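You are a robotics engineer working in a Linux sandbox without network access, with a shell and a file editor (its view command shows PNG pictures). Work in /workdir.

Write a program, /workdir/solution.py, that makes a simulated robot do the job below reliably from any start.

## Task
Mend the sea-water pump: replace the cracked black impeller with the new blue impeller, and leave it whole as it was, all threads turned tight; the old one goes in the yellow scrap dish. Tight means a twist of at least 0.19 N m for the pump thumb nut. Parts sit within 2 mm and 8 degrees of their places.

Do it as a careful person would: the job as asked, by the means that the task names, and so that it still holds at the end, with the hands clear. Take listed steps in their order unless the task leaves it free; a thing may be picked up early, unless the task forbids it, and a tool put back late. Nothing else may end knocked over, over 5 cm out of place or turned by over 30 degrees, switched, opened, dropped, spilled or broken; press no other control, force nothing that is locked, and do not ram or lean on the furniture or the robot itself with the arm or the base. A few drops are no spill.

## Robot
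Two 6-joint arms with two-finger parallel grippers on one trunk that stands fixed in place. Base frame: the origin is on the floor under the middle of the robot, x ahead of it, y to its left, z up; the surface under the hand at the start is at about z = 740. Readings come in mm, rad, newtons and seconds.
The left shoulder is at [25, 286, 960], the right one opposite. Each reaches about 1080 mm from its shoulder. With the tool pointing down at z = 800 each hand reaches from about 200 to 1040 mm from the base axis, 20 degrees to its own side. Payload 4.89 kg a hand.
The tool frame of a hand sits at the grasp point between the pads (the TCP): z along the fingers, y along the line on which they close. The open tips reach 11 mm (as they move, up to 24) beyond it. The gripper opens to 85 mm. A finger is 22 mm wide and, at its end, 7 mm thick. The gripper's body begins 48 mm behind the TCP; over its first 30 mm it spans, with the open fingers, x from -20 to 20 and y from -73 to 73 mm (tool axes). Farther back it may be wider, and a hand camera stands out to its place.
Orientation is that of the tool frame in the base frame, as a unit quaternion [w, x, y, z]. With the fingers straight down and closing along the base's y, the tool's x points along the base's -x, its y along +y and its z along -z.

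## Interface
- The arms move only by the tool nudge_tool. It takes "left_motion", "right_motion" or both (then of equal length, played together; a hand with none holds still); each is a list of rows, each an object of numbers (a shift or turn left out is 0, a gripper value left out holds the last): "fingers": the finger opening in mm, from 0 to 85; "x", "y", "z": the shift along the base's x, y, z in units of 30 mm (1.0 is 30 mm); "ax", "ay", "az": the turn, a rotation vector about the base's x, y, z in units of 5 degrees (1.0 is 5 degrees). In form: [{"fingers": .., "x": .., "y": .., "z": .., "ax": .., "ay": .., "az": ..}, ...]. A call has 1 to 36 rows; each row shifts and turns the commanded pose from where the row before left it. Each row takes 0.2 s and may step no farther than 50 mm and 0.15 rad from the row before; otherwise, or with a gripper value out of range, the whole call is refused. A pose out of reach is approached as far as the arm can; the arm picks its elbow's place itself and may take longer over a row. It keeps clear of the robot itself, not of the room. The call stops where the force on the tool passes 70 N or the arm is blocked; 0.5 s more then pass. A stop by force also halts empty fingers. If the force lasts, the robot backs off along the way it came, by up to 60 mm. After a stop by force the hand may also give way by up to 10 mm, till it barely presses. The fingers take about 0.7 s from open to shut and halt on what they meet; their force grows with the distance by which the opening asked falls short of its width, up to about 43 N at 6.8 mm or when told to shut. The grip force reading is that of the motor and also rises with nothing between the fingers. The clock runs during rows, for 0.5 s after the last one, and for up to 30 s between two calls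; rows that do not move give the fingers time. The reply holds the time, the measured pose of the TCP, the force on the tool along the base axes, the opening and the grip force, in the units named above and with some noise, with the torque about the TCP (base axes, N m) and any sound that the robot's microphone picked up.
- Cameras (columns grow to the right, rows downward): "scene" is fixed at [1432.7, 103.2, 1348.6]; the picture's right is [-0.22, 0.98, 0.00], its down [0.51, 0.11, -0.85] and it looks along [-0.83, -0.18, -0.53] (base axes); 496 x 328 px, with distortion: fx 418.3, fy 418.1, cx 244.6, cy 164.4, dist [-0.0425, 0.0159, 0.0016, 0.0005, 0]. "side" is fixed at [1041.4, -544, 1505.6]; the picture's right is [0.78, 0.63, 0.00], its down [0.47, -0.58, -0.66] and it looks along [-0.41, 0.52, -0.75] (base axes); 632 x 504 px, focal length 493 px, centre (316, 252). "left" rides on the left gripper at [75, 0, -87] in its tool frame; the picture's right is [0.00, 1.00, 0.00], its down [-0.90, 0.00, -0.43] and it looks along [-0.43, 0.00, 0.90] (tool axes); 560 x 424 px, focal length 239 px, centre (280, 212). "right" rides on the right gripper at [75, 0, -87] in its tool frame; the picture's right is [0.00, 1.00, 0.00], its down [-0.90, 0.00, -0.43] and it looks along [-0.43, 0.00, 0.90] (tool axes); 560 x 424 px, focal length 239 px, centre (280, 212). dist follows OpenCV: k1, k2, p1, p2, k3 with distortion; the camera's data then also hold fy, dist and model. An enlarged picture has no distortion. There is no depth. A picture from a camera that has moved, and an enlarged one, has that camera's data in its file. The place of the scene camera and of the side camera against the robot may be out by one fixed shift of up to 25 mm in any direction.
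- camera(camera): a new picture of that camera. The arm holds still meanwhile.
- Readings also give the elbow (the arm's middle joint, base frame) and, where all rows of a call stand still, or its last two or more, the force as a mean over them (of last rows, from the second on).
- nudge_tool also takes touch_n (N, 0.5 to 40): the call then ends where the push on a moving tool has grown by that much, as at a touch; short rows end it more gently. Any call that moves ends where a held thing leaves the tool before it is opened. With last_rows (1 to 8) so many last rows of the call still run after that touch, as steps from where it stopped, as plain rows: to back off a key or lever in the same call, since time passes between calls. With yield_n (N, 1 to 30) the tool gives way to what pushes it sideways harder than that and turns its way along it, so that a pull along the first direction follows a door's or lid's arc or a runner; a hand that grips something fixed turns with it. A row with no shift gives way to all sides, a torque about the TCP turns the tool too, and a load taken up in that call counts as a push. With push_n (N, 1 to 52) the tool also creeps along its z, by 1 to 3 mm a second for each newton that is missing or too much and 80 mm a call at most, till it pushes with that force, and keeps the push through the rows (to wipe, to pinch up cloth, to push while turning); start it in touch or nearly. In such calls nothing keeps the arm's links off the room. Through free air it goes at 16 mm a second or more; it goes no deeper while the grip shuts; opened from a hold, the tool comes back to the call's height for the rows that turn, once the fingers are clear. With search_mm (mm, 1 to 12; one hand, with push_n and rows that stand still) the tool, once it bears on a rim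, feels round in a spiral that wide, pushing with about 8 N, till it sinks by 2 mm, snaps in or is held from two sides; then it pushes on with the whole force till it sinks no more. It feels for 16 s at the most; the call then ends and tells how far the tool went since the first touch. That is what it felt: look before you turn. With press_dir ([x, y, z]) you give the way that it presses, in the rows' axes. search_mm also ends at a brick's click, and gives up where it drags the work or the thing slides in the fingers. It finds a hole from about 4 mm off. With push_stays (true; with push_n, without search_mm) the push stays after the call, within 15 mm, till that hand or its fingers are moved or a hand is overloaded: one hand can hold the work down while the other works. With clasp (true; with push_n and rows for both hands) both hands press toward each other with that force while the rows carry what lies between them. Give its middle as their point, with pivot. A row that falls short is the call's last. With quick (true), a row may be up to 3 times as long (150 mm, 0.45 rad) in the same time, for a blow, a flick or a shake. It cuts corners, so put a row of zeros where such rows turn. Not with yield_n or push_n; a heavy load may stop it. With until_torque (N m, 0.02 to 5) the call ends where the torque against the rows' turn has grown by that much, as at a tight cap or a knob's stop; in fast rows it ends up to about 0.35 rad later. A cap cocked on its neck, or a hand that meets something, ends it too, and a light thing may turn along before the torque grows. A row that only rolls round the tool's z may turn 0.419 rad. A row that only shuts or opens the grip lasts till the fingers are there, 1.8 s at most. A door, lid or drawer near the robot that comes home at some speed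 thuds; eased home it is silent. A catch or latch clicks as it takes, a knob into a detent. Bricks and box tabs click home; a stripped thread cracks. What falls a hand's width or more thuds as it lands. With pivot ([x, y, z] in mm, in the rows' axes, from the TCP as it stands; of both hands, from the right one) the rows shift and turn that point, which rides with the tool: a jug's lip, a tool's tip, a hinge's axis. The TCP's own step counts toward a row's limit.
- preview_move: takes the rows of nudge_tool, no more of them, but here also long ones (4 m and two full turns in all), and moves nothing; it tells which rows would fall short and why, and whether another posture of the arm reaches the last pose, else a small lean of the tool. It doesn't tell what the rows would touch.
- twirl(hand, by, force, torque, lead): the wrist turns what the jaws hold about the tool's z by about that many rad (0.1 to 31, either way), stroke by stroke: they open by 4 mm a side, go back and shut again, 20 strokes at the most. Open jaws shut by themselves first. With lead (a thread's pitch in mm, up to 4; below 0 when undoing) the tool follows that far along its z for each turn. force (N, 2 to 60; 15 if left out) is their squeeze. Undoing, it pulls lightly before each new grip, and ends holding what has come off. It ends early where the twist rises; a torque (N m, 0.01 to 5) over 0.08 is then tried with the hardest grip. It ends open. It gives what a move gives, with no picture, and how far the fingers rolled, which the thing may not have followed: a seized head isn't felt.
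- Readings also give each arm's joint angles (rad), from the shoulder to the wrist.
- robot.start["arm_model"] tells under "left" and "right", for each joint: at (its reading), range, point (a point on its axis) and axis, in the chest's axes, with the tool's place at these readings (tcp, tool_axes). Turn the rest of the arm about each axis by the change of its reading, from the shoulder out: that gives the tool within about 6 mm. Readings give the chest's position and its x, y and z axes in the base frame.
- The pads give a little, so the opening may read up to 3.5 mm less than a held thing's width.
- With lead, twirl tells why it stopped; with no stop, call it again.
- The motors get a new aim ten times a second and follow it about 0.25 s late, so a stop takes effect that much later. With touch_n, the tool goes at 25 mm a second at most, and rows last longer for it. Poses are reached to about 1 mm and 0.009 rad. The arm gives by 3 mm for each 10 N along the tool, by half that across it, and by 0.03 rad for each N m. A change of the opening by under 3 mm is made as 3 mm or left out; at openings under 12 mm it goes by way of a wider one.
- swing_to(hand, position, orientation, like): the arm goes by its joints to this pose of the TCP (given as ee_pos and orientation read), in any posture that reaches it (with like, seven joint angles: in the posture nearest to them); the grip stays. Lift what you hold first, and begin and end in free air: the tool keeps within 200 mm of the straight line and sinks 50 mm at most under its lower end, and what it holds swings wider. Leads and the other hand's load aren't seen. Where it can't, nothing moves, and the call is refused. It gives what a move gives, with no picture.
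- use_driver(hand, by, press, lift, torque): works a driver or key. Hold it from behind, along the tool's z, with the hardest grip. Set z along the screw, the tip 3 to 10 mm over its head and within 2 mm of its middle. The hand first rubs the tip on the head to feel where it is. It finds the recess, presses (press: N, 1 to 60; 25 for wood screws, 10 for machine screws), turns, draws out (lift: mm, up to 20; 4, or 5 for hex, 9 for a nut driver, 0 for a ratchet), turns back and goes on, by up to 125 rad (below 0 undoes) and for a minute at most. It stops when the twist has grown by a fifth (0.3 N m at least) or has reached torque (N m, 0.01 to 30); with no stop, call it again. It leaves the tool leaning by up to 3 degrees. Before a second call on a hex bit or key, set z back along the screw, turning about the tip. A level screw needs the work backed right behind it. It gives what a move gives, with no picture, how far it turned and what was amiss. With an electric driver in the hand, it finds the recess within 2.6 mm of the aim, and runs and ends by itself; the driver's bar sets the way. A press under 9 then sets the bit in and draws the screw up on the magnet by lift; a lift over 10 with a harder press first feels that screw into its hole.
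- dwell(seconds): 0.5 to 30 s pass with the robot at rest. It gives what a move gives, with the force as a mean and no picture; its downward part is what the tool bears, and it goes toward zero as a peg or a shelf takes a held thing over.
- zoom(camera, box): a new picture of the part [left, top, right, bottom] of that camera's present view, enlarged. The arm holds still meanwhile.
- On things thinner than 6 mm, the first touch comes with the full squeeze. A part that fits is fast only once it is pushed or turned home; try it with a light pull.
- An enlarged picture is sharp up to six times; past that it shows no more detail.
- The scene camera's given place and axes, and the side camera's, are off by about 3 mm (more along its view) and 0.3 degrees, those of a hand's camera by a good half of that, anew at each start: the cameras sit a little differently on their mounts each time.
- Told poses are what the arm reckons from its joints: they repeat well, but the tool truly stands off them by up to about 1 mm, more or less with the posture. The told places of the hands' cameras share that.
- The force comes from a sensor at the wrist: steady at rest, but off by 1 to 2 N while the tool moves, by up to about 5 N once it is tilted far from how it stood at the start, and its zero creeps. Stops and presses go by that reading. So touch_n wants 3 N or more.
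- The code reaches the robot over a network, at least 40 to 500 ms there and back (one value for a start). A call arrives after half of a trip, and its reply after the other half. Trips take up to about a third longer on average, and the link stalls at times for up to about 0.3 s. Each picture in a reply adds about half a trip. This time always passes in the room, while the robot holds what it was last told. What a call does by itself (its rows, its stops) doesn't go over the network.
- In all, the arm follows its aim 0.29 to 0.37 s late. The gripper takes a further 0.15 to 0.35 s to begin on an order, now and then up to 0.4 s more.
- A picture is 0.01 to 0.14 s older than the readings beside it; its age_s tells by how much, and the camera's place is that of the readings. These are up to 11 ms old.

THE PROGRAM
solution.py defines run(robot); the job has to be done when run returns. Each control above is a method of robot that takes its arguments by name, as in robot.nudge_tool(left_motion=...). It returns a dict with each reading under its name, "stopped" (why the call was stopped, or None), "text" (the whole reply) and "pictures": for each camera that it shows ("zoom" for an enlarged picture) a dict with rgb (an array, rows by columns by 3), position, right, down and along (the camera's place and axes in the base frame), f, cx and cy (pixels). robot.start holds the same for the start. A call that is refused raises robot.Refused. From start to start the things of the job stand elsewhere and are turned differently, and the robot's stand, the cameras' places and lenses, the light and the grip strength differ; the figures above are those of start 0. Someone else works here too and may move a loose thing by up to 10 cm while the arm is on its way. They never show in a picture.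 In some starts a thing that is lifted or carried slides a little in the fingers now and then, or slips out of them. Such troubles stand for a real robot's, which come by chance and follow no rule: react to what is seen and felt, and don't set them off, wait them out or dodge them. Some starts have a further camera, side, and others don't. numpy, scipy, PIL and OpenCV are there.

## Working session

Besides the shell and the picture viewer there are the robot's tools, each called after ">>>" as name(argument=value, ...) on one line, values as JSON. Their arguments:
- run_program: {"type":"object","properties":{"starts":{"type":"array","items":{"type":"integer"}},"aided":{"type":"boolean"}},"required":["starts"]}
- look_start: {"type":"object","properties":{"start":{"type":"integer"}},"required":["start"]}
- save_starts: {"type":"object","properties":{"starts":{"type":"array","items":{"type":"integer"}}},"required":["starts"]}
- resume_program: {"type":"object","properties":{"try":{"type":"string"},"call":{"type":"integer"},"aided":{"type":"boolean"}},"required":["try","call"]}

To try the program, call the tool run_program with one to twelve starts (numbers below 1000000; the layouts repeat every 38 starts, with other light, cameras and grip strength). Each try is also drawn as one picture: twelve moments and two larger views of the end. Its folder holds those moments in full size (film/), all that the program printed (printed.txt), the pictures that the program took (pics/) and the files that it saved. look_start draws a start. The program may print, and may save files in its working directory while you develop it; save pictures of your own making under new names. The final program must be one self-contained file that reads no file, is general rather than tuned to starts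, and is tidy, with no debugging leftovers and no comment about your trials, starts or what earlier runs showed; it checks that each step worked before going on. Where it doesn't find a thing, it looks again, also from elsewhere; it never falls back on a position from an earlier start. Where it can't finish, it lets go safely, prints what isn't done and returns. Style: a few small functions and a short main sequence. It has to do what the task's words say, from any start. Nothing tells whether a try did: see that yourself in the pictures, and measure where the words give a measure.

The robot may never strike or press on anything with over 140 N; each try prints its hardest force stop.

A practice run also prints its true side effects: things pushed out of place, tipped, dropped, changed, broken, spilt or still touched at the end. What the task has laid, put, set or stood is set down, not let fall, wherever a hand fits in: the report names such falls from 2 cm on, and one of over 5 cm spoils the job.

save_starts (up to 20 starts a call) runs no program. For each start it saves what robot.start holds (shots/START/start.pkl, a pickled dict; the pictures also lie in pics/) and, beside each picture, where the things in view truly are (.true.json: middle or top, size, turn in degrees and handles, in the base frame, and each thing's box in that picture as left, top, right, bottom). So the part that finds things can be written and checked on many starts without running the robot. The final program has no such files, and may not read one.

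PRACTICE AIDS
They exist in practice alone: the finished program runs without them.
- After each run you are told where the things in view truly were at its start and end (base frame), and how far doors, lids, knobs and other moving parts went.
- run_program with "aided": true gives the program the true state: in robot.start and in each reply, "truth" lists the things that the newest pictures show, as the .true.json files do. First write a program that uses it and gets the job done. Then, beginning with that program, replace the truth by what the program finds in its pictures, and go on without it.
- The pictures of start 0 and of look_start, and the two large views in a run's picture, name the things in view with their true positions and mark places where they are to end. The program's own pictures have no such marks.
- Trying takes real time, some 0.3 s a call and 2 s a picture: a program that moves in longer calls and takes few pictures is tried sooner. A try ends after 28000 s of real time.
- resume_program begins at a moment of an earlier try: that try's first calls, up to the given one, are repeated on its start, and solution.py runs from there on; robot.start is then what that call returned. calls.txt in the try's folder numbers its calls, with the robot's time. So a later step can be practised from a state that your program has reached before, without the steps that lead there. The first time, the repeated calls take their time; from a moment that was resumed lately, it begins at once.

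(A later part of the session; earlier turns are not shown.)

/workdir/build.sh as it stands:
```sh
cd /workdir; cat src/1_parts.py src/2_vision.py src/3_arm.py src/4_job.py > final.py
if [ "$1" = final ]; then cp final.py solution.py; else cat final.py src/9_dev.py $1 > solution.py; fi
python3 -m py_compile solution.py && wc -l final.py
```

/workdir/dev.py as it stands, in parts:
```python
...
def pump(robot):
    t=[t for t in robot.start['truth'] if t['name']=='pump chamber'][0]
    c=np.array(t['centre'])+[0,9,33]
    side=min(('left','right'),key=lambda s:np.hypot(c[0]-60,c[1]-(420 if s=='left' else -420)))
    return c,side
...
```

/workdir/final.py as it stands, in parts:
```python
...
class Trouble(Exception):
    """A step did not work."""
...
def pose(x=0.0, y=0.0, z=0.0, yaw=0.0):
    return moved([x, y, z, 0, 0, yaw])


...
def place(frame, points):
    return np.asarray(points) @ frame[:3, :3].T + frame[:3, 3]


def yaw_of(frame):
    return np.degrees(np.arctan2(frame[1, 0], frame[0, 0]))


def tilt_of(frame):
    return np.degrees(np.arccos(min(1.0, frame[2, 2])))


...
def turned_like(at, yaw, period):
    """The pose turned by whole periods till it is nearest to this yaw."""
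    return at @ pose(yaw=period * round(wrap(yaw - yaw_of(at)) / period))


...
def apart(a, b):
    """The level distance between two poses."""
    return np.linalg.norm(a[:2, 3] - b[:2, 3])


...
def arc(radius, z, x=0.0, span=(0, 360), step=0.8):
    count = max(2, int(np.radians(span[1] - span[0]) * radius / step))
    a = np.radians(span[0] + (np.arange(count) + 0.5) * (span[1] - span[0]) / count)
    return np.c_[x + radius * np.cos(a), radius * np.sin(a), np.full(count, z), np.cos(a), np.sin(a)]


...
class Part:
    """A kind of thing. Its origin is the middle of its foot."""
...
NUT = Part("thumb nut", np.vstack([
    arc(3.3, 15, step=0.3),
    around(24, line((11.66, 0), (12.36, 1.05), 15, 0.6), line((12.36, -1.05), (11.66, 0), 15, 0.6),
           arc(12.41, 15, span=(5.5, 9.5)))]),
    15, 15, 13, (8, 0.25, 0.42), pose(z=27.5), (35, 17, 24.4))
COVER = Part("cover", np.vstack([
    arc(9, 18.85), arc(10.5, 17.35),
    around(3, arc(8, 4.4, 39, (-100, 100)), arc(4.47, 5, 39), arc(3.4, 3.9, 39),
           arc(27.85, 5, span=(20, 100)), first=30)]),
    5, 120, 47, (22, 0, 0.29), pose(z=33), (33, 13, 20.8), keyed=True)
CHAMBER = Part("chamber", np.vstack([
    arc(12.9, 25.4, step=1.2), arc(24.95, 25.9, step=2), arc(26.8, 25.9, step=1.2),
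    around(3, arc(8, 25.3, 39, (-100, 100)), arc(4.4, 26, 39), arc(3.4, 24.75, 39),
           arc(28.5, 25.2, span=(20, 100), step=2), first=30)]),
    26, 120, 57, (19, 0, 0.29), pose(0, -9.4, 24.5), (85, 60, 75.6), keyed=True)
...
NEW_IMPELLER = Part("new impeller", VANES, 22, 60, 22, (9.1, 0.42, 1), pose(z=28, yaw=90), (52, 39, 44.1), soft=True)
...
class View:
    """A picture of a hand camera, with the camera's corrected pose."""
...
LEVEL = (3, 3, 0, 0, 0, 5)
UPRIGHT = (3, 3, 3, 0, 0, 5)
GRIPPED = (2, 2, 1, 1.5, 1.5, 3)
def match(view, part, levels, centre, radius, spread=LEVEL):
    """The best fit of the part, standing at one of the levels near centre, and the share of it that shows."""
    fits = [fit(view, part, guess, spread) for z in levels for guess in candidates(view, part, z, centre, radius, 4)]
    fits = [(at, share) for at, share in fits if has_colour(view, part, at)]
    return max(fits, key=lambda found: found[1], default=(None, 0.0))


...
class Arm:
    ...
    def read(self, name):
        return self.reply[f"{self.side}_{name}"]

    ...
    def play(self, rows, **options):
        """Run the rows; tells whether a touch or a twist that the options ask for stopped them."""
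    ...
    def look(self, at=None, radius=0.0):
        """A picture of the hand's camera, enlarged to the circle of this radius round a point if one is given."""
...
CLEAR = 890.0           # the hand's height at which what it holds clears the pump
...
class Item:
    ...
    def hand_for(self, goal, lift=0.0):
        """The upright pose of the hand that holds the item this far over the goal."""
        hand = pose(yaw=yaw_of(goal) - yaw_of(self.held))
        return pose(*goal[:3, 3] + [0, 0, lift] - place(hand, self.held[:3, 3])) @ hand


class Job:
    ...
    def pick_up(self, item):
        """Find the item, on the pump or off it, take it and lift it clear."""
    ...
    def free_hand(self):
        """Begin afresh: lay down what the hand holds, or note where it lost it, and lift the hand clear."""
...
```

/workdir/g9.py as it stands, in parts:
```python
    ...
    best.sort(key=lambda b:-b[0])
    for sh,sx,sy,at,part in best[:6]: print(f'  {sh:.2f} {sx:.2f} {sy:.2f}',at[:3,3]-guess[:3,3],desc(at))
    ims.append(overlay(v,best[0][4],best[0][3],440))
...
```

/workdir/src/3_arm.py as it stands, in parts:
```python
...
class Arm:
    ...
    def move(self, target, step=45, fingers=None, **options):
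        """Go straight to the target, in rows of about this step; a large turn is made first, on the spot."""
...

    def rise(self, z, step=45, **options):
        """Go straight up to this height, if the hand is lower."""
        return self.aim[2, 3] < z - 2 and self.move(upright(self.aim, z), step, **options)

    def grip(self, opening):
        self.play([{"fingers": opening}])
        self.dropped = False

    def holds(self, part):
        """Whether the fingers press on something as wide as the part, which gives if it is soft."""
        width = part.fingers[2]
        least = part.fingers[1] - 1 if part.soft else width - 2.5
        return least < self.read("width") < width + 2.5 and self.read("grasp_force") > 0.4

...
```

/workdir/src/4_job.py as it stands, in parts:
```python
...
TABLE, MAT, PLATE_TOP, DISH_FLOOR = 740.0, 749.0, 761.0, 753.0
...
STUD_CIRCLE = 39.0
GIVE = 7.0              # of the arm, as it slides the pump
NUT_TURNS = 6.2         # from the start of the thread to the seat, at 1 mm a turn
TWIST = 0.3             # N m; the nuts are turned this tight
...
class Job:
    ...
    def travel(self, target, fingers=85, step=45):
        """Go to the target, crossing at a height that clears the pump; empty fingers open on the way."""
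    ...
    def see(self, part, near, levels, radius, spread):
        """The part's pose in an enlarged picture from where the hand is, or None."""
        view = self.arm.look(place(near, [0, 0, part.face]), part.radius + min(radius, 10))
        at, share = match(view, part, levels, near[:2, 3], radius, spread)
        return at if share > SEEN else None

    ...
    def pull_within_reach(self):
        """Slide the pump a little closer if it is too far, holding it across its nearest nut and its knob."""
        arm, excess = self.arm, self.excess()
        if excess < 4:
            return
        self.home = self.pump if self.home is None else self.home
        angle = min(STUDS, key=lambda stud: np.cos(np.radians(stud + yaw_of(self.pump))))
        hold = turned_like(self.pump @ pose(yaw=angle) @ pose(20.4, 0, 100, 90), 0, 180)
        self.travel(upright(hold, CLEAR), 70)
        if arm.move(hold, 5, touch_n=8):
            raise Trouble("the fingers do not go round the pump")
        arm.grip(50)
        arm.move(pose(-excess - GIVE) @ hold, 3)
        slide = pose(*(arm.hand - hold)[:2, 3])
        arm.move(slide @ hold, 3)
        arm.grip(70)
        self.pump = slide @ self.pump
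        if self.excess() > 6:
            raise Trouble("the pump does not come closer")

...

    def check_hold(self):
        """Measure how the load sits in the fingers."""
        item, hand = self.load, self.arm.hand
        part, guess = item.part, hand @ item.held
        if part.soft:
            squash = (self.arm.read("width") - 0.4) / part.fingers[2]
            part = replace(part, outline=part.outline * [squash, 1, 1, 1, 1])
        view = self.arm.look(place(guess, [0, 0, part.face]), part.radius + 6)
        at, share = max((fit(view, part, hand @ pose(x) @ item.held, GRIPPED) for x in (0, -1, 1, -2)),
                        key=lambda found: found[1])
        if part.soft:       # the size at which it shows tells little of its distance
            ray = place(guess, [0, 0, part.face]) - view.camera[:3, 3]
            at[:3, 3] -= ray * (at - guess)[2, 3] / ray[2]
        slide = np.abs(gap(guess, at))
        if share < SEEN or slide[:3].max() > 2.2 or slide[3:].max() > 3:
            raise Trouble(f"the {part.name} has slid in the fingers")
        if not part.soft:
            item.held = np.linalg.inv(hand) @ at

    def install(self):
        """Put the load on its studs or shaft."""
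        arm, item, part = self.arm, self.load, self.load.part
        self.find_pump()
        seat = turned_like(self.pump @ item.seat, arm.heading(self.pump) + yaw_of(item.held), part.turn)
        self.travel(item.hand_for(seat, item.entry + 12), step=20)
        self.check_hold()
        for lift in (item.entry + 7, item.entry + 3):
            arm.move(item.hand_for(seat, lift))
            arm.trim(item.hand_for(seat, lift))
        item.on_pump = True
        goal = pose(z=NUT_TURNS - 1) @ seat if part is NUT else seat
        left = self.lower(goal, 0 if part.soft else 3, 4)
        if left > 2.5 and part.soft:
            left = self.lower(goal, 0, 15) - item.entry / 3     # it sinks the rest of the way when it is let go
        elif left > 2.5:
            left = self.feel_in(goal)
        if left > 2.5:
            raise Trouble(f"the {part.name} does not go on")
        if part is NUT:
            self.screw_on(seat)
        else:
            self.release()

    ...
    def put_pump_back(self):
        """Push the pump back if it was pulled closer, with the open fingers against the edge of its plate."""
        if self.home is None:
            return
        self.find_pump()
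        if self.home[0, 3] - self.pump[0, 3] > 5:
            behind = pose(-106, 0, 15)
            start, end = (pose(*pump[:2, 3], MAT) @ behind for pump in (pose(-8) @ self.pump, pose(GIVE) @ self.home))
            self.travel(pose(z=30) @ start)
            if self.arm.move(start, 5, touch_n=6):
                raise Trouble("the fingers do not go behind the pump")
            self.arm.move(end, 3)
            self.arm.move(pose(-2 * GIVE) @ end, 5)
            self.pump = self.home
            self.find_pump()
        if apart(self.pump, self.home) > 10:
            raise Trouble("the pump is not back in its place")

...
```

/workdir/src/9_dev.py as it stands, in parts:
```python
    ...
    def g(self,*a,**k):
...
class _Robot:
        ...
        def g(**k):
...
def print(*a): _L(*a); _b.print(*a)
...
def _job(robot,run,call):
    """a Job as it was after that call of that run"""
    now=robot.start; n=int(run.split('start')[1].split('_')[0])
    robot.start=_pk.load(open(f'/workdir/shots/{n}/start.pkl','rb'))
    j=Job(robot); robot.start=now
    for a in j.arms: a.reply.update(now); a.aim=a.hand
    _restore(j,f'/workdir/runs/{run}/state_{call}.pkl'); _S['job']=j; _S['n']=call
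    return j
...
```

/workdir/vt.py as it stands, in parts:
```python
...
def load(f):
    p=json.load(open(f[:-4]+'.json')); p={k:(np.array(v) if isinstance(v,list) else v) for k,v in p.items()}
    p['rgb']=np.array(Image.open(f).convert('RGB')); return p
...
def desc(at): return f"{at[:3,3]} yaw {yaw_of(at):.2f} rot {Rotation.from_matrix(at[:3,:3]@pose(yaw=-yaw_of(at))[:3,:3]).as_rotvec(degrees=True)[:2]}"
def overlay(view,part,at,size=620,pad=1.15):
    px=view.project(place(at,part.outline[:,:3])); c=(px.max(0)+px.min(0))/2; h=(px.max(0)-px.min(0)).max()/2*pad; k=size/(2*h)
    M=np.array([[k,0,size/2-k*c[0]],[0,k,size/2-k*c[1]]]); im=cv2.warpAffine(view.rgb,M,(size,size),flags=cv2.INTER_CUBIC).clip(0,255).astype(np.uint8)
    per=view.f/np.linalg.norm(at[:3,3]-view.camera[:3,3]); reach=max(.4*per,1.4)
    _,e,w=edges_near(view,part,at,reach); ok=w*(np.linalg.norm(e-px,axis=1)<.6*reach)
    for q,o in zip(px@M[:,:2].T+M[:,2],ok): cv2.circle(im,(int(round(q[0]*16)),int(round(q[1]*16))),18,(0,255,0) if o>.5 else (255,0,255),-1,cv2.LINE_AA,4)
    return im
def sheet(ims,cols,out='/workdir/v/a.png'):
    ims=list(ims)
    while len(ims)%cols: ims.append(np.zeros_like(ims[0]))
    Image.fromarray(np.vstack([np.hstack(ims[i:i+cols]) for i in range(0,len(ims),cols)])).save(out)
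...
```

```bash
cd /workdir && cat >> vt.py <<'EOF'
import re,pickle
def picmap(run):
    calls=[int(l.split()[0].rstrip(':')) for l in open(f'/workdir/runs/{run}/calls.txt') if l.split() and l.split()[-1] in('zoom','camera')]
    fs=sorted(f for f in glob.glob(f'/workdir/runs/{run}/pics/*.png') if not f.split('/')[-1].startswith('000'))
    fs.sort(key=lambda f:int(f.split('/')[-1].split('_')[0]))
    return dict(zip(calls[-len(fs):],fs))
def mount_of(run):
    st=sorted(glob.glob(f'/workdir/runs/{run}/state_*.pkl'),key=lambda f:int(f.split('_')[-1][:-4]))
    return pickle.load(open(st[-1],'rb'))['mount']
EOF
cat > g13.py <<'EOF'
exec(open('vt.py').read())
from dataclasses import replace
P={p.name:p for p in (NUT,COVER,CHAMBER,NEW_IMPELLER)}
for run in sys.argv[1:]:
    pm=picmap(run); M=mount_of(run); L=open(f'runs/{run}/log.txt').read().split('\n'); seen=set(); name=None; w=39
    for l in L:
        m=re.search(r'> pick_up (.*?)\d?$',l.strip())
        if m: name=m.group(1)
        m=re.search(r' w([\d.]+) g',l)
        if m: w=float(m.group(1))
        m=re.match(r'\s*(\d+) .*fit <([-\d.]+) ([-\d.]+) ([-\d.]+) y([-\d.]+).*?> \(<.*> ([\d.]+)\) (.*)',l)
        if m and int(m.group(1)) not in seen:
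            n=int(m.group(1)); seen.add(n); g=pose(*map(float,m.groups()[1:5])); part=P[name or 'chamber']
            if part.soft: part=replace(part,outline=part.outline*[(w-.4)/44.1,1,1,1,1],period=180)
            v=View(load(pm[n]),M); t=time.time()
            at,sh=match(v,part,[g[2,3]],g[:2,3],4,GRIPPED)
            if at is None: print(run,n,part.name,None); continue
            at=turned_like(at,yaw_of(g),part.period); d=np.r_[at[:3,3]-g[:3,3],Rotation.from_matrix(at[:3,:3]@g[:3,:3].T).as_rotvec(degrees=True)]
            print(run[4:],n,part.name[:5],f'{sh:.2f}',d.round(1),'| old',m.group(6),m.group(7).replace('  ',' ')[:40],f'{time.time()-t:.1f}')
EOF
python3 g13.py 021_start1 021_start5 021_start16 021_start10 021_start27 022_start13 019_start6 019_start7
```

```text
start1 188 new i 0.78 [-0.2  0.2 -0.3  0.2 -0.1  0.1] | old 0.78 [-0.22 0.15 -0.34 0.23 -0.  0.09] 0.3
start1 209 chamb 0.79 [-0.2 -0.7 -0.  -0.1 -0.1 -0.1] | old 0.80 [-0.27 -0.64 0.01 0.14 -0.14 -0.14] 0.2
start1 229 cover 0.59 [-0.1 -0.2  0.1  0.2  0.  -0.1] | old 0.59 [-0.16 -0.21 0.1  0.24 -0.08 -0.04] 0.2
start1 249 thumb 0.86 [-0.1 -0.1 -0.  -0.1 -0.3 -0.1] | old 0.86 [-0.05 -0.17 -0.03 0.17 -0.42 -0.14] 0.1
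start1 290 thumb 0.84 [-0.2 -0.   0.1 -0.1 -0.4 -0.2] | old 0.83 [-0.11 -0.01 0.06 -0.12 -0.55 0.18] 0.1
start1 331 thumb 0.85 [-0.6 -0.1 -0.1  0.1 -0.7 -0.1] | old 0.85 [-0.65 0.02 -0.02 0.27 -0.35 0.26] 0.1
start5 198 new i 0.73 [-0.4 -0.   0.6  0.6  0.4 -0. ] | old 0.73 [-0.44 0.01 0.61 0.28 0.52 0.01] 0.4
start5 219 chamb 0.73 [-0.   0.  -0.1  0.   0.1  0.1] | old 0.73 [-0.09 0.03 -0.12 0.  -0.01 0.1 ] 0.2
start5 239 cover 0.56 [-0.1  0.2 -0.2  0.2  0.4 -0.1] | old 0.56 [-0.1  0.26 -0.15 0.06 0.28 -0.06] 0.3
start5 259 thumb 0.80 [-0.   0.2 -0.1  0.4  0.1 -0.2] | old 0.80 [-0.05 0.28 -0.12 0.33 -0.08 -0.19] 0.1
start5 300 thumb 0.77 [ 0.  -0.3 -0.1  0.1  0.1 -0.8] | old 0.77 [ 0.1 -0.25 -0.16 0.01 0.06 -0.41] 0.1
start5 341 thumb 0.83 [ 0.7  0.1 -0.3  0.  -0.2  0.1] | old 0.83 [ 0.57 0.12 -0.2 -0.21 -0.33 -0. ] 0.1
start16 215 new i 0.79 [-1.6  0.2 -2.2 -0.3  0.8  0. ] | old 0.26 [ 0.64 -0.37 -1.49 -0.68 1.11 -0.18] 0.3
start16 242 new i 0.78 [-0.6  0.3  0.4 -0.5  0.   0.2] | old 0.78 [-0.58 0.32 0.38 -0.23 0.1  0.14] 0.3
start16 263 chamb 0.72 [ 0.   0.4  0.5 -0.1 -0.2 -0.1] | old 0.72 [ 0.05 0.47 0.44 -0.23 -0.08 -0.13] 0.2
start16 283 cover 0.59 [-0.   0.8 -0.3  0.   0.2  0. ] | old 0.60 [-0.04 0.75 -0.29 0.02 0.21 0.04] 0.3
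start16 303 thumb 0.86 [ 0.   0.6  0.1  0.1  0.3 -0.2] | old 0.86 [ 0.02 0.57 0.04 0.12 0.09 -0.35] 0.1
start16 344 thumb 0.85 [-0.4  0.7 -0.  -0.1  0.2 -1.1] | old 0.85 [-0.41 0.71 -0.02 -0.11 0.18 -1.01] 0.1
start16 385 thumb 0.84 [-0.1  0.5  0.1  0.  -0.3 -0.8] | old 0.84 [-0.17 0.49 0.05 0.09 -0.25 -0.83] 0.1
start16 414 thumb 0.87 [-0.   0.6  0.   0.  -0.  -1.4] | old 0.87 [ 0.01 0.64 0.05 -0.03 0.12 -1.33] 0.1
start10 188 new i 0.72 [-1.6  0.   1.1 -0.1  0.3 -0.1] | old 0.72 [-1.5  0.01 1.04 -0.31 0.64 -0.09] 0.3
start10 220 new i 0.73 [-1.1  0.1  1.  -0.2  0.4 -0. ] | old 0.73 [-1.08 0.11 0.95 -0.3  0.23 -0.09] 0.3
start10 240 chamb 0.75 [-0.3  0.5  0.2  0.1 -0.2  0.1] | old 0.75 [-0.27 0.56 0.21 0.09 -0.17 0.09] 0.2
start10 260 cover 0.60 [ 0.3  0.6  0.3  0.1  0.  -0. ] | old 0.60 [0.34 0.52 0.3 0.07 0.05 0.02] 0.3
start10 280 thumb 0.73 [-0.2  0.5  0.2  0.1 -0.6 -1.5] | old 0.74 [-0.08 0.44 0.09 -0.07 -0.58 -1.74] 0.1
start10 321 thumb 0.76 [-0.5  0.4  0.2 -0.9  0.  -2.3] | old 0.76 [-0.41 0.38 0.17 -1.2 -0.1 -2.32] 0.1
start10 362 thumb 0.81 [-0.6  0.9  0.1 -0.  -0.2 -0.2] | old 0.81 [-0.62 0.91 0.13 0.1 -0.44 -0.22] 0.1
start27 216 new i 0.79 [-1.1 -0.6  0.7 -0.2  0.4 -0. ] | old 0.79 [-1.07 -0.59 0.64 -0.25 0.36 -0. ] 0.3
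start27 237 chamb 0.78 [-0.  -0.5  0.1 -0.2 -0.1  0.1] | old 0.78 [ 0.03 -0.45 0.14 -0.07 0.08 0.07] 0.2
start27 257 cover 0.62 [-0.3 -0.3 -0.2  0.2  0.3  0. ] | old 0.62 [-0.34 -0.3 -0.19 0.08 0.21 0.02] 0.3
start27 277 thumb 0.87 [-0.1 -0.1 -0.1 -0.8 -0.2  0.2] | old 0.87 [-0.17 -0.09 -0.04 -0.66 -0.3  0.17] 0.1
start27 318 thumb 0.81 [-0.2 -0.2  0.4 -0.4 -0.  -0.4] | old 0.81 [-0.25 -0.27 0.54 -0.39 0.02 -0.45] 0.1
start27 347 thumb 0.82 [-0.5 -0.2  0.4 -0.  -0.1 -1.3] | old 0.83 [-0.61 -0.16 0.52 -0.2 -0.2 -1.38] 0.1
start27 388 thumb 0.83 [-0.1  0.  -0.1  0.5 -0.1 -1.8] | old 0.83 [-0.13 0.07 -0.06 0.29 -0.04 -1.76] 0.1
start13 218 chamb 0.76 [ 0.2 -1.  -0.2 -0.1 -0.1  0. ] | old 0.76 [ 0.16 -1.01 -0.2 -0.01 0.04 0.01] 0.2
start13 228 chamb 0.77 [-0.3  0.3 -0.  -0.3  0.5  0.1] | old 0.77 [-0.23 0.28 -0.06 0.16 -0.03 0.06] 0.2
start13 238 chamb 0.76 [-0.  -0.2  0.1 -0.2 -0.  -0.1] | old 0.76 [ 0.02 -0.18 0.15 -0.05 -0.16 -0.05] 0.2
start13 249 chamb 0.77 [ 0.3  0.2  0.3 -0.2 -0.7 -0.1] | old 0.77 [ 0.34 0.17 0.29 -0.  -0.81 -0.06] 0.2
start13 260 chamb 0.75 [-0.3 -0.3  0.3 -0.  -0.   0. ] | old 0.75 [-0.23 -0.27 0.39 0.09 0.9  0.06] 0.2
start13 281 cover 0.61 [ 0.  -0.7 -1.  -0.2  0.2 -4.5] | old 0.36 [-0.13 -0.42 -0.66 1.21 0.22 0.75] 0.3
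start13 292 cover 0.63 [ 0.5 -0.4 -0.5 -0.3  0.3 -2.3] | old 0.62 [ 0.5 -0.41 -0.49 -1.14 -0.1 -2.27] 0.3
start13 303 cover 0.63 [-0.3  0.   0.  -0.2 -0.3 -0.5] | old 0.63 [-0.27 0.02 0.07 0.21 -0.55 -0.53] 0.3
start13 314 cover 0.62 [ 0.2 -0.2  0.5 -0.1  0.3 -0.5] | old 0.62 [ 0.18 -0.18 0.47 0.01 0.6 -0.49] 0.3
start13 325 cover 0.63 [-0.3  0.5 -0.3  0.2  1.2 -1.2] | old 0.64 [-0.32 0.52 -0.26 0.19 0.78 -1.15] 0.3
start13 346 thumb 0.83 [ 0.6 -0.4 -0.1  0.5  0.1  0.1] | old 0.82 [ 0.68 -0.37 -0.15 0.35 0.07 -0.05] 0.1
start13 356 thumb 0.84 [-0.1 -0.  -0.2  0.2 -0.  -0. ] | old 0.84 [ 0.07 -0.02 -0.29 -0.23 -0.23 -0.02] 0.1
start13 366 thumb 0.82 [-0.4 -0.5  0.  -0.1 -0.3 -0.2] | old 0.82 [-0.28 -0.45 -0.11 -0.01 -0.29 -0.27] 0.1
start13 376 thumb 0.83 [ 0.1  0.4  0.2  0.2 -0.  -0. ] | old 0.83 [ 0.17 0.38 0.09 0.12 0.07 -0.02] 0.1
start13 387 thumb 0.85 [ 0.2 -0.1 -0.1  0.2 -0.1  0. ] | old 0.85 [ 0.22 -0.02 -0.21 0.05 -0.12 -0.02] 0.1
start13 398 thumb 0.81 [ 0.  -0.1 -0.2 -0.3 -0.6 -0.1] | old 0.80 [ 0.12 -0.12 -0.31 -0.3 -0.42 -0.25] 0.1
start6 191 new i 0.77 [-0.1  1.   0.4  0.6 -0.2  0.9] | old 0.76 [-0.03 1.01 0.38 0.48 0.06 0.84] 0.3
start6 195 new i 0.78 [ 0.1 -0.3  0.3  0.1 -0.3  0.1] | old 0.79 [ 0.08 -0.26 0.38 -0.46 -0.12 0.09] 0.3
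start6 213 chamb 0.27 [-4.4 -0.6  0.  -0.7  0.9 -0.4] | old 0.19 [-0.32 -0.09 -1.29 -0.12 0.73 0.29] 0.2
start6 232 chamb 0.68 [-0.2  0.6  0.3  0.2 -0.1 -0.1] | old 0.68 [-0.19 0.67 0.28 0.17 -0.09 -0.08] 0.2
start6 252 cover 0.53 [-0.1  0.4 -0.1  0.  -0.  -0.1] | old 0.53 [-0.17 0.39 -0.08 0.01 0.1 -0.07] 0.3
start6 272 thumb 0.79 [ 0.1  0.5  0.9 -0.7 -0.5  0. ] | old 0.79 [ 0.1  0.54 0.94 -0.77 -0.48 0.05] 0.1
start6 313 thumb 0.78 [-0.2  1.   0.1  0.1 -0.3  0.1] | old 0.78 [-0.15 0.96 0.05 0.33 -0.33 0.14] 0.1
start7 188 new i 0.79 [ 0.7 -2.5  0.6 -0.8  0.  -0. ] | old 0.27 [-0.81 0.74 -0.28 -0.86 -0.04 0.02] 0.3
start7 209 new i 0.79 [ 0.6 -2.   0.  -0.3  0.1  0. ] | old 0.25 [-0.77 0.85 -0.27 -0.27 -0.07 -0.15] 0.3
start7 228 new i 0.78 [ 0.8 -2.4  0.7 -0.5  0.   0.1] | old 0.26 [-0.6  0.66 -0.  -0.88 -0.09 0.09] 0.3
start7 247 new i 0.79 [ 0.2 -1.9  0.2 -0.2 -0.1 -0. ] | old 0.78 [ 0.25 -1.91 0.21 -0.15 0.18 -0.03] 0.3
start7 251 new i 0.74 [ 0.8  0.2  3.3  1.  -1.6  0.2] | old 0.59 [ 0.69 1.56 0.88 0.57 -2.09 0.28] 0.3
start7 269 new i 0.76 [ 0.7 -1.2  0.6 -0.1 -0.1  0.1] | old 0.76 [ 0.76 -1.13 0.6 -0.08 0.02 0.14] 0.4
start7 273 new i 0.73 [ 0.2 -1.3  3.3 -0.2 -1.9 -0.3] | old 0.74 [ 0.25 -1.3  3.36 -0.81 -1.69 -0.3 ] 0.5
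start7 291 chamb 0.84 [ 0.1 -0.6 -0.2 -0.1  0.1 -0. ] | old 0.84 [ 0.1 -0.56 -0.22 -0.06 -0.  -0.05] 0.4
start7 311 cover 0.64 [ 0.5 -0.4 -0.2  0.1  0.1  0.2] | old 0.64 [ 0.42 -0.43 -0.16 0.07 0.12 0.13] 0.4
start7 331 thumb 0.84 [ 0.2 -0.7  0.2 -0.4 -0.4  0.3] | old 0.84 [ 0.2 -0.68 0.19 -0.16 -0.22 0.12] 0.1
start7 372 thumb 0.87 [ 0.7 -0.2 -0.6  0.5 -0.1  0.3] | old 0.87 [ 0.81 -0.17 -0.69 0.48 -0.23 0.38] 0.1
start7 413 thumb 0.86 [ 0.  -0.8  0.2 -0.2  0.1 -0.1] | old 0.85 [-0.04 -0.83 0.2 -0.19 0.02 -0.18] 0.1
```

```bash
cd /workdir && python3 - <<'EOF'
p='src/4_job.py'; s=open(p).read()
def rep(a,b):
    global s
    assert s.count(a)==1,(s.count(a),a)
    s=s.replace(a,b)
a=s.index("    def check_hold(self):"); b=s.index("    def install(self):")
s=s[:a]+'''    def check_hold(self):
        """Measure how the load sits in the fingers."""
        item, hand = self.load, self.arm.hand
        part, guess = item.part, hand @ item.held
        if part.soft:
            squash = (self.arm.read("width") - 0.4) / part.fingers[2]
            part = replace(part, outline=part.outline * [squash, 1, 1, 1, 1], period=180)
        at = self.see(part, guess, [guess[2, 3]], 4, GRIPPED)
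        if at is None or apart(at, guess) > 3 or abs(at[2, 3] - guess[2, 3]) > 1.8 or tilt_of(at) > 3:
            raise Trouble(f"the {part.name} has slid in the fingers")
        if part.soft:       # the size at which it shows tells little of its distance
            ray = place(guess, [0, 0, part.face]) - (hand @ self.arm.camera)[:3, 3]
            at[:3, 3] -= ray * (at - guess)[2, 3] / ray[2]
        item.held = np.linalg.inv(hand) @ turned_like(at, yaw_of(guess), part.period)

'''+s[b:]
rep('''        arm.move(pose(-excess - GIVE) @ hold, 3)
        slide = pose(*(arm.hand - hold)[:2, 3])
        arm.move(slide @ hold, 3)
        arm.grip(70)
        self.pump = slide @ self.pump
''','''        arm.shove(pose(-excess) @ hold)
        arm.grip(70)
        self.pump = pose(-excess) @ self.pump
''')
rep('''GIVE = 7.0              # of the arm, as it slides the pump
''','')
rep('''            behind = pose(-106, 0, 15)
            start, end = (pose(*pump[:2, 3], MAT) @ behind for pump in (pose(-8) @ self.pump, pose(GIVE) @ self.home))
            self.travel(pose(z=30) @ start)
            if self.arm.move(start, 5, touch_n=6):
                raise Trouble("the fingers do not go behind the pump")
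            self.arm.move(end, 3)
            self.arm.move(pose(-2 * GIVE) @ end, 5)
''','''            start, end = self.pump @ pose(-114, 0, 15), self.home @ pose(-106, 0, 15)
            self.travel(pose(z=30) @ start)
            if self.arm.move(start, 5, touch_n=6):
                raise Trouble("the fingers do not go behind the pump")
            self.arm.shove(end)
''')
open(p,'w').write(s)
p='src/3_arm.py'; s=open(p).read()
rep('''    def rise(self, z''','''    def shove(self, target):
        """Go slowly to a target at this height against a drag, making up for what the arm gives; then ease off."""
        for _ in range(3):
            self.move(pose(*(target - self.hand)[:2, 3]) @ self.aim, 3)
        self.move(pose(*(self.hand - self.aim)[:2, 3]) @ self.aim, 3)

    def rise(self, z''')
open(p,'w').write(s)
EOF
sh build.sh
python3 - <<'EOF'
import json
print(json.load(open('/workdir/shots/0/pics/000_side.true.json')))
EOF
grep -E "< pick_up|> attempt" runs/021_start14/log.txt | sed 's/  */ /g' | cut -c1-80 | head -30
```

```text
905 final.py
{'time_s': 0.0, 'things': [{'name': 'new blue impeller', 'centre': [637.0, 30.0, 760.0], 'size': [44.0, 40.0, 22.0], 'yaw': 3.0, 'tilt': 0, 'foot_top_z': [749.0, 771.0], 'box': [325, 229, 344, 251]}, {'name': 'pump chamber', 'centre': [795.0, -104.0, 808.0], 'size': [108.0, 76.0, 26.0], 'yaw': 180.0, 'tilt': 0, 'foot_top_z': [795.0, 821.0], 'box': [337, 282, 392, 325]}, {'name': 'pump cover', 'centre': [795.0, -104.0, 830.0], 'size': [83.0, 76.0, 19.0], 'yaw': 180.0, 'tilt': 0, 'foot_top_z': [821.0, 840.0], 'box': [346, 282, 390, 316]}, {'name': 'pump thumb nut', 'centre': [795.0, -134.0, 833.0], 'size': [25.0, 25.0, 15.0], 'yaw': 180.0, 'tilt': 0, 'foot_top_z': [826.0, 841.0], 'box': [344, 300, 359, 315]}, {'name': 'pump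 thumb nut', 'centre': [829.0, -76.0, 833.0], 'size': [25.0, 25.0, 15.0], 'yaw': 180.0, 'tilt': 0, 'foot_top_z': [826.0, 841.0], 'box': [380, 288, 395, 303]}, {'name': 'pump thumb nut', 'centre': [761.0, -76.0, 833.0], 'size': [25.0, 25.0, 15.0], 'yaw': 180.0, 'tilt': 0, 'foot_top_z': [826.0, 841.0], 'box': [348, 269, 362, 284]}, {'name': 'yellow scrap dish inside', 'top': [495.0, -90.0, 753.0], 'size': [104.0, 104.0], 'yaw': 180.0}, {'name': 'pump leaflet', 'centre': [833.0, -377.0, 873.0], 'size': [420.0, 193.0, 265.0], 'yaw': 179.0, 'tilt': 0, 'foot_top_z': [740.0, 1005.0], 'box': [111, 308, 426, 504]}, {'name': 'yellow scrap dish', 'centre': [495.0, -90.0, 761.0], 'size': [110.0, 110.0, 25.0], 'yaw': 180.0, 'tilt': 0, 'foot_top_z': [749.0, 774.0], 'box': [209, 213, 281, 271]}, {'name': 'pump pedestal', 'centre': [795.0, -95.0, 793.0], 'size': [190.0, 140.0, 88.0], 'yaw': 180.0, 'tilt': 0, 'foot_top_z': [749.0, 837.0], 'box': [298, 270, 426, 376]}]}
 0 0.0 > attempt choose_arm
 3 5.8 > attempt calibrate
 11 17.6 > attempt pull_within_reach
 13 19.0 > attempt take_off thumb nut0
 37 94.7 < pick_up None held <0.0 -0.1 -28.3 y0.0 t0.2>
 45 109.1 > attempt take_off thumb nut1
 69 184.9 < pick_up None held <0.1 0.0 -28.2 y-0.0 t0.1>
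 77 199.1 > attempt take_off thumb nut2
 103 275.4 < pick_up None held <0.1 0.2 -28.5 y-0.0 t0.4>
 111 289.3 > attempt take_off cover
 122 305.0 < pick_up None held <-0.1 0.0 -32.5 y0.3 t0.2>
 130 318.6 > attempt take_off chamber
 141 334.2 < pick_up None held <0.6 9.4 -24.4 y-0.2 t0.3>
 149 346.7 > attempt scrap old impeller
 162 365.7 < pick_up None held <0.5 0.0 -28.7 y-90.0 t0.5>
 173 381.5 > attempt put_on new impeller
 182 396.1 < pick_up None held <1.0 0.0 -28.0 y-90.1 t0.3>
 196 413.3 > attempt put_on chamber
 203 425.0 < pick_up None held <0.0 9.4 -24.6 y-0.2 t0.2>
 216 442.3 > attempt put_on cover
 223 456.1 < pick_up None held <-0.3 0.0 -33.0 y0.4 t0.4>
 236 471.5 > attempt put_on thumb nut2
 243 485.7 < pick_up None held <0.2 0.0 -27.0 y0.2 t0.3>
 277 574.2 > attempt put_on thumb nut1
 284 587.2 < pick_up None held <-0.0 0.0 -27.9 y-0.1 t0.2>
 318 671.5 > attempt put_on thumb nut0
 325 683.5 < pick_up None held <1.0 0.0 -26.7 y-0.1>
 359 772.4 > attempt tighten thumb nut0
 375 794.7 > attempt tighten thumb nut1
 391 817.9 > attempt tighten thumb nut2
```

```bash
cd /workdir && cat > x3.py <<'EOF'
def truth(j,name,near):
    j.travel(pose(*near[:2,3]+[20,0],930)); j.arm.look()
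    T=[t for t in j.arm.reply['truth'] if t['name']==name]
    return min(T,key=lambda t:np.linalg.norm(np.subtract(t['centre'][:2],near[:2,3])))
def drop(j,item,name,spot,h):
    arm=j.arm
    j.pick_up(item); j.travel(item.hand_for(spot,40)); arm.move(item.hand_for(spot,h-25))
    try: arm.play([{'z':.8,'fingers':arm.read('width')+3},{'z':.8},{'z':.5}])
    except Trouble: pass
    j.load=None; arm.grip(60); arm.rise(CLEAR)
    t=truth(j,name,spot); print(name[-8:],h,np.subtract(t['centre'],spot[:3,3]).round(),t['tilt'],t['foot_top_z'])
    item.at=pose(*t['centre'][:2],MAT,yaw_of(item.at)); return t['tilt']
def _run(robot):
    j=_job(robot,'021_start14',173)
    import random; random.seed(SEED)
    for k,nut in enumerate(j.nuts):
        spot=pose(*[(690,-200),(850,20),(560,-190)][k],MAT,0)
        for n in range(7):
            try:
                if drop(j,nut,'pump thumb nut',spot,random.randint(40,110))>5: break
            except Trouble as e: print(e); j.free_hand()
    for n in range(5):
        try:
            if 5<drop(j,j.new,'new blue impeller',j.new.at if j.new.at is not None else pose(644,-1,MAT),random.randint(60,110))<175: break
        except Trouble as e: print(e); j.free_hand()
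EOF
sed 's/SEED/1/' x3.py > x.py; sh build.sh x.py; grep -E "< (free_spot|find )" runs/021_start14/log.txt | sed 's/  */ /g' | head -14
```

```text
905 final.py
 5 9.4 < find <795.7 -93.2 749.0 y0.1> 
 13 19.0 < find <794.6 -94.1 749.0 y0.0> 
 15 21.4 < free_spot <764.6 31.9 749.0 y0.0> 
 17 23.4 < find <794.4 -94.1 749.0 y0.0> 
 45 109.1 < find <764.5 33.1 749.0 y-0.4> 
 47 111.4 < free_spot <716.4 22.9 749.0 y0.0> 
 49 113.6 < find <794.3 -94.1 749.0 y-0.0> 
 77 199.1 < find <716.7 23.6 749.0 y-2.8> 
 79 201.3 < free_spot <812.3 25.9 749.0 y-0.0> 
 81 203.4 < find <794.4 -93.8 749.0 y0.0> 
 111 289.3 < find <811.0 27.5 749.0 y5.6> 
 113 291.6 < free_spot <563.4 32.2 749.0 y0.0> 
 115 293.7 < find <794.4 -93.9 749.0 y0.0> 
 130 318.6 < find <564.8 33.0 749.0 y0.0> 
```

```bash
cd /workdir && sed -i 's/\[(690,-200),(850,20),(560,-190)\]/[(460,30),(440,-190),(530,-190)]/' x3.py; sed 's/SEED/1/' x3.py > x.py; sh build.sh x.py
```

```text
905 final.py
```

>>> resume_program(try="021_start14", call=173, aided=true)

```text
start 14: the program ran to its end; ended at 859 s after 350 calls; force stops 0; side effects: none; picture: runs/023_start14/film.png
truly, at the start (base frame, mm): new blue impeller middle [644.0, -1.0, 760.0], turned 158.0 degrees; pump chamber middle [795.0, -104.0, 808.0], turned 180.0 degrees; pump cover middle [795.0, -104.0, 830.0], turned -180.0 degrees; pump thumb nut middle [795.0, -134.0, 833.0], turned -180.0 degrees; pump thumb nut middle [829.0, -76.0, 833.0], turned -180.0 degrees; pump thumb nut middle [761.0, -76.0, 833.0], turned -180.0 degrees; yellow scrap dish inside top [495.0, -90.0, 753.0], turned -180.0 degrees; yellow scrap dish middle [495.0, -90.0, 761.0], turned -180.0 degrees; pump leaflet middle [837.0, -371.0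, 873.0], turned -175.0 degrees
truly, at the end (base frame, mm): new blue impeller middle [644.0, 2.0, 760.0], turned -21.0 degrees; pump chamber middle [623.0, -101.0, 762.0], turned -180.0 degrees; pump cover middle [565.0, 23.0, 758.0], turned -180.0 degrees; pump thumb nut middle [444.0, -189.0, 762.0], turned 4.0 degrees; pump thumb nut middle [529.0, -191.0, 756.0], turned -24.0 degrees; pump thumb nut middle [412.0, 51.0, 756.0], turned -54.0 degrees; cracked black impeller middle [494.0, -89.0, 764.0], turned -180.0 degrees; yellow scrap dish inside top [495.0, -90.0, 753.0], turned 180.0 degrees; pump pedestal middle [795.0, -95.0, 793.0], turned -180.0 degrees; yellow scrap dish middle [495.0, -90.0, 761.0], turned 180.0 degrees; pump kit board middle [795.0, -70.0, 744.0], turned -180.0 degrees; pump leaflet middle [837.0, -371.0, 873.0], turned -175.0 degrees
humb nut 57 [0. 0. 7.] 0 [749.0, 764.0]
humb nut 48 [0. 0. 7.] 0 [749.0, 764.0]
humb nut 72 [0. 1. 7.] 0 [749.0, 764.0]
humb nut 55 [0. 0. 7.] 0 [749.0, 764.0]
the thumb nut has moved
humb nut 97 [ 0. -2.  7.] 0 [749.0, 764.0]
humb nut 100 [2. 1. 7.] 0 [749.0, 764.0]
humb nut 88 [ 0. -1.  7.] 0 [749.0, 764.0]
humb nut 66 [-1.  1.  7.] 0 [749.0, 764.0]
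humb nut 52 [ 0. -1.  7.] 0 [749.0, 764.0]
humb nut 102 [ 1. -1.  7.] 0 [749.0, 764.0]
humb nut 43 [ 4.  1. 13.] 90 [745.0, 778.0]
humb nut 89 [ 0. -1.  7.] 0 [749.0, 764.0]
humb nut 95 [ 0. -1.  7.] 0 [749.0, 764.0]
humb nut 40 [0. 0. 7.] 0 [749.0, 764.0]
humb nut 97 [-1.  0.  7.] 0 [749.0, 764.0]
humb nut 74 [ 0. -1.  7.] 0 [749.0, 764.0]
humb nut 69 [0. 0. 7.] 0 [749.0, 764.0]
humb nut 53 [-1. -1.  7.] 0 [749.0, 764.0]
impeller 80 [ 0.  0. 11.] 0 [749.0, 771.0]
impeller 61 [ 0.  0. 11.] 0 [749.0, 771.0]
the new impeller is not in the fingers
impeller 61 [ 1.  1. 11.] 0 [749.0, 771.0]
the new impeller is not in the fingers
```

```bash
cd /workdir && grep -B9 -E "not in the fingers|has moved" runs/023_start14/log.txt | sed 's/  */ /g' | grep -vE "> find|< find |TRUE pump (cov|cham|leaf)|TRUE (yel|cra)|< find_pump|> lower|> check" | cut -c1-170; grep -E "\[39\]" runs/023_start14/log.txt runs/021_*/log.txt | sed 's/  */ /g' | awk '{print $1,$2,$(NF-3),$(NF-2)}'
```

```text
 235 467.0 . r 1 [85] [480.1, 30.4, 890.8] y0.3 F[0.0, -0.9, 0.4] T0.02 w85.1 g0.0 e[0.1,0.4,0.8] s40 
 236 467.0 match thumb nut r 20 (<458.9 30.4 749.0 y3.4> 0.93) 0.3s
 236 467.0 > grasp thumb nut0 <458.9 30.4 749.0 y3.4>
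 237 469.3 . r 5 [35] [459.0, 30.6, 890.4] y33.8 F[0.2, -0.1, 0.6] T0.0 w35.3 g0.1 e[0.1,0.2,0.4] s4 
 238 470.5 . r 2 [35] [458.5, 30.4, 807.3] y33.7 F[0.2, -0.1, 0.6] T0.01 w35.3 g0.1 e[-0.4,-0.0,0.8] s42 
 238 470.5 TRUE pump thumb nut (412, 51, 756, -54, 0)
 239 470.5 match thumb nut r 4 (<460.4 29.5 749.0 y8.1> 0.06) 0.1s
 239 470.5 the thumb nut has moved
--
 492 813.1 match new impeller r 20 (<643.3 -0.2 749.0 y38.5> 0.99) 0.8s
 492 813.1 > grasp new impeller <643.3 -0.2 749.0 y-21.5>
 493 815.4 . r 2 [52] [642.7, 0.5, 889.4] y8.5 F[0.6, 0.5, 0.4] T0.0 w52.4 g0.1 e[-0.6,0.7,-0.6] s10 
 494 816.6 . r 2 [52] [643.3, 0.7, 806.9] y8.4 F[0.3, 0.1, 0.7] T0.01 w52.4 g0.1 e[-0.0,0.9,-0.1] s41 
 495 816.6 match new impeller r 4 (<643.1 -0.3 749.0 y38.5> 0.88) 0.2s
 496 819.3 . r 7 {'touch_n': 6} [642.9, -0.7, 776.3] y8.4 F[0.6, 0.3, 0.6] T0.01 w52.4 g0.1 e[-0.4,-0.5,-0.7] s4 
 497 820.7 . r 1 [39] [643.1, -0.7, 777.1] y8.4 F[0.0, -0.1, 2.9] T0.0 w37.5 g3.1 e[-0.2,-0.5,0.1] s0 
 497 820.7 < grasp None 
 497 820.7 the new impeller is not in the fingers
--
 516 846.6 match new impeller r 20 (<644.1 1.6 749.0 y38.3> 0.99) 1.0s
 516 846.6 > grasp new impeller <644.1 1.6 749.0 y-21.7>
 517 849.8 . r 2 [52] [644.4, 2.3, 889.6] y8.1 F[0.3, 0.4, 0.4] T0.0 w52.4 g0.0 e[0.3,0.7,-0.4] s10 
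 518 851.0 . r 2 [52] [643.9, 2.1, 806.8] y8.1 F[0.4, 0.1, 0.9] T0.02 w52.4 g0.1 e[-0.2,0.5,-0.2] s41 
 519 851.0 match new impeller r 4 (<643.6 1.6 749.0 y38.3> 0.87) 0.2s
 520 853.8 . r 7 {'touch_n': 6} [643.9, 2.2, 776.1] y8.1 F[0.9, 0.6, 0.7] T0.01 w52.4 g0.2 e[-0.2,0.6,-0.9] s4 
 521 855.6 . r 1 [39] [644.1, 2.0, 776.7] y8.6 F[0.4, 0.7, 2.1] T0.0 w37.5 g2.9 e[-0.0,0.4,-0.3] s0 
 521 855.6 < grasp None 
 521 855.6 the new impeller is not in the fingers
runs/023_start14/log.txt: 468 w40.0 g2.5
runs/023_start14/log.txt: 482 w40.0 g1.4
runs/023_start14/log.txt: 497 w37.5 g3.1
runs/023_start14/log.txt: 506 w40.0 g2.4
runs/023_start14/log.txt: 521 w37.5 g2.9
runs/021_start1/log.txt: 182 w39.8 g2.0
runs/021_start10/log.txt: 182 w39.6 g1.4
runs/021_start10/log.txt: 214 w39.6 g1.3
runs/021_start12/log.txt: 209 w39.6 g2.3
runs/021_start13/log.txt: 191 w39.5 g1.7
runs/021_start14/log.txt: 181 w39.5 g2.5
runs/021_start16/log.txt: 209 w39.0 g1.1
runs/021_start16/log.txt: 236 w39.7 g1.5
runs/021_start19/log.txt: 207 w39.4 g1.1
runs/021_start27/log.txt: 210 w39.3 g0.9
runs/021_start5/log.txt: 192 w39.6 g2.0
runs/021_start8/log.txt: 182 w39.6 g1.9
```

```bash
cd /workdir && sed -i 's/least = part.fingers\[1\] - 1 if part.soft/least = part.fingers[1] - 3 if part.soft/' src/3_arm.py && grep -B4 "humb nut 43" runs/023_start14/log.txt | sed 's/  */ /g' | cut -c1-140
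cat > g14.py <<'EOF'
exec(open('vt.py').read())
run='019_start6'; M=mount_of(run)
# upside-down nut: fit circles from three views
from scipy.optimize import least_squares
views=[View(load(f'runs/{run}/pics/{n}_zoom.png'),M) for n in (416,418,425,432)]
knurl=NUT.outline[np.hypot(*NUT.outline[:,:2].T)>10].copy()
ims=[]
for v in views[:2]:
    best=None
    for h in np.arange(7,11.1,1):
        k=knurl.copy(); k[:,2]=h
        P=Part('n',k,h,15,13,(9,0,1))
        at,sh=match(v,P,[749.],v.camera[:2,3]+[55,0],25,UPRIGHT)
        print(h,desc(at),round(sh,2),'face z',round(at[2,3]+h-749,2))
    for r in (6,6.25,6.5,6.75,7):
        k=knurl.copy(); k[:,2]=9
        P=Part('n',np.vstack([k,arc(r,15,step=.3)]),9,15,13,(9,0,1))
        at,sh=match(v,P,[749.],v.camera[:2,3]+[55,0],25,LEVEL); print('r',r,round(sh,3))
        if r==6.5: ims.append(overlay(v,P,at,pad=1.5))
sheet(ims,2)
EOF
python3 g14.py
```

```text
 346 616.7 TRUE pump thumb nut (444, -189, 762, 4, 90)
 347 618.3 . r 1 [60] [439.0, -189.7, 856.9] y0.3 F[-0.1, 0.0, 0.3] T-0.01 w60.8 g0.0 e[-1.0,0.3,-0.4] s0 
 348 619.3 . r 1 [439.1, -189.6, 889.6] y0.3 F[-0.4, 0.3, 0.3] T-0.02 w60.8 g0.2 e[-0.9,0.4,-0.4] s33 
 349 621.0 . r 1 [85] [459.5, -189.4, 929.5] y0.3 F[-0.6, 0.4, 0.1] T-0.01 w85.1 g0.0 e[-0.5,0.6,-0.5] s45 
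 350 621.0 humb nut 43 [ 4. 1. 13.] 90 [745.0, 778.0]
7.0 [797.97 113.24 751.04] yaw 3.55 rot [0. 0.] 0.8 face z 9.04
8.0 [797.96 113.24 750.09] yaw 3.55 rot [0. 0.] 0.8 face z 9.09
9.0 [797.95 113.24 749.12] yaw 3.55 rot [0. 0.] 0.8 face z 9.12
10.0 [797.93 113.24 748.19] yaw 3.56 rot [0. 0.] 0.81 face z 9.19
11.0 [797.91 113.24 747.27] yaw 3.56 rot [0. 0.] 0.81 face z 9.27
r 6 0.584
r 6.25 0.643
r 6.5 0.67
r 6.75 0.734
r 7 0.604
7.0 [798.16 113.27 750.52] yaw 3.46 rot [ 0. -0.] 0.79 face z 8.52
8.0 [798.16 113.27 749.53] yaw 3.46 rot [ 0. -0.] 0.79 face z 8.53
9.0 [798.15 113.27 748.56] yaw 3.46 rot [ 0. -0.] 0.79 face z 8.56
10.0 [798.14 113.28 747.61] yaw 3.46 rot [ 0. -0.] 0.79 face z 8.61
11.0 [798.13 113.28 746.63] yaw 3.46 rot [ 0. -0.] 0.79 face z 8.63
r 6 0.558
r 6.25 0.673
r 6.5 0.698
r 6.75 0.737
r 7 0.666
```

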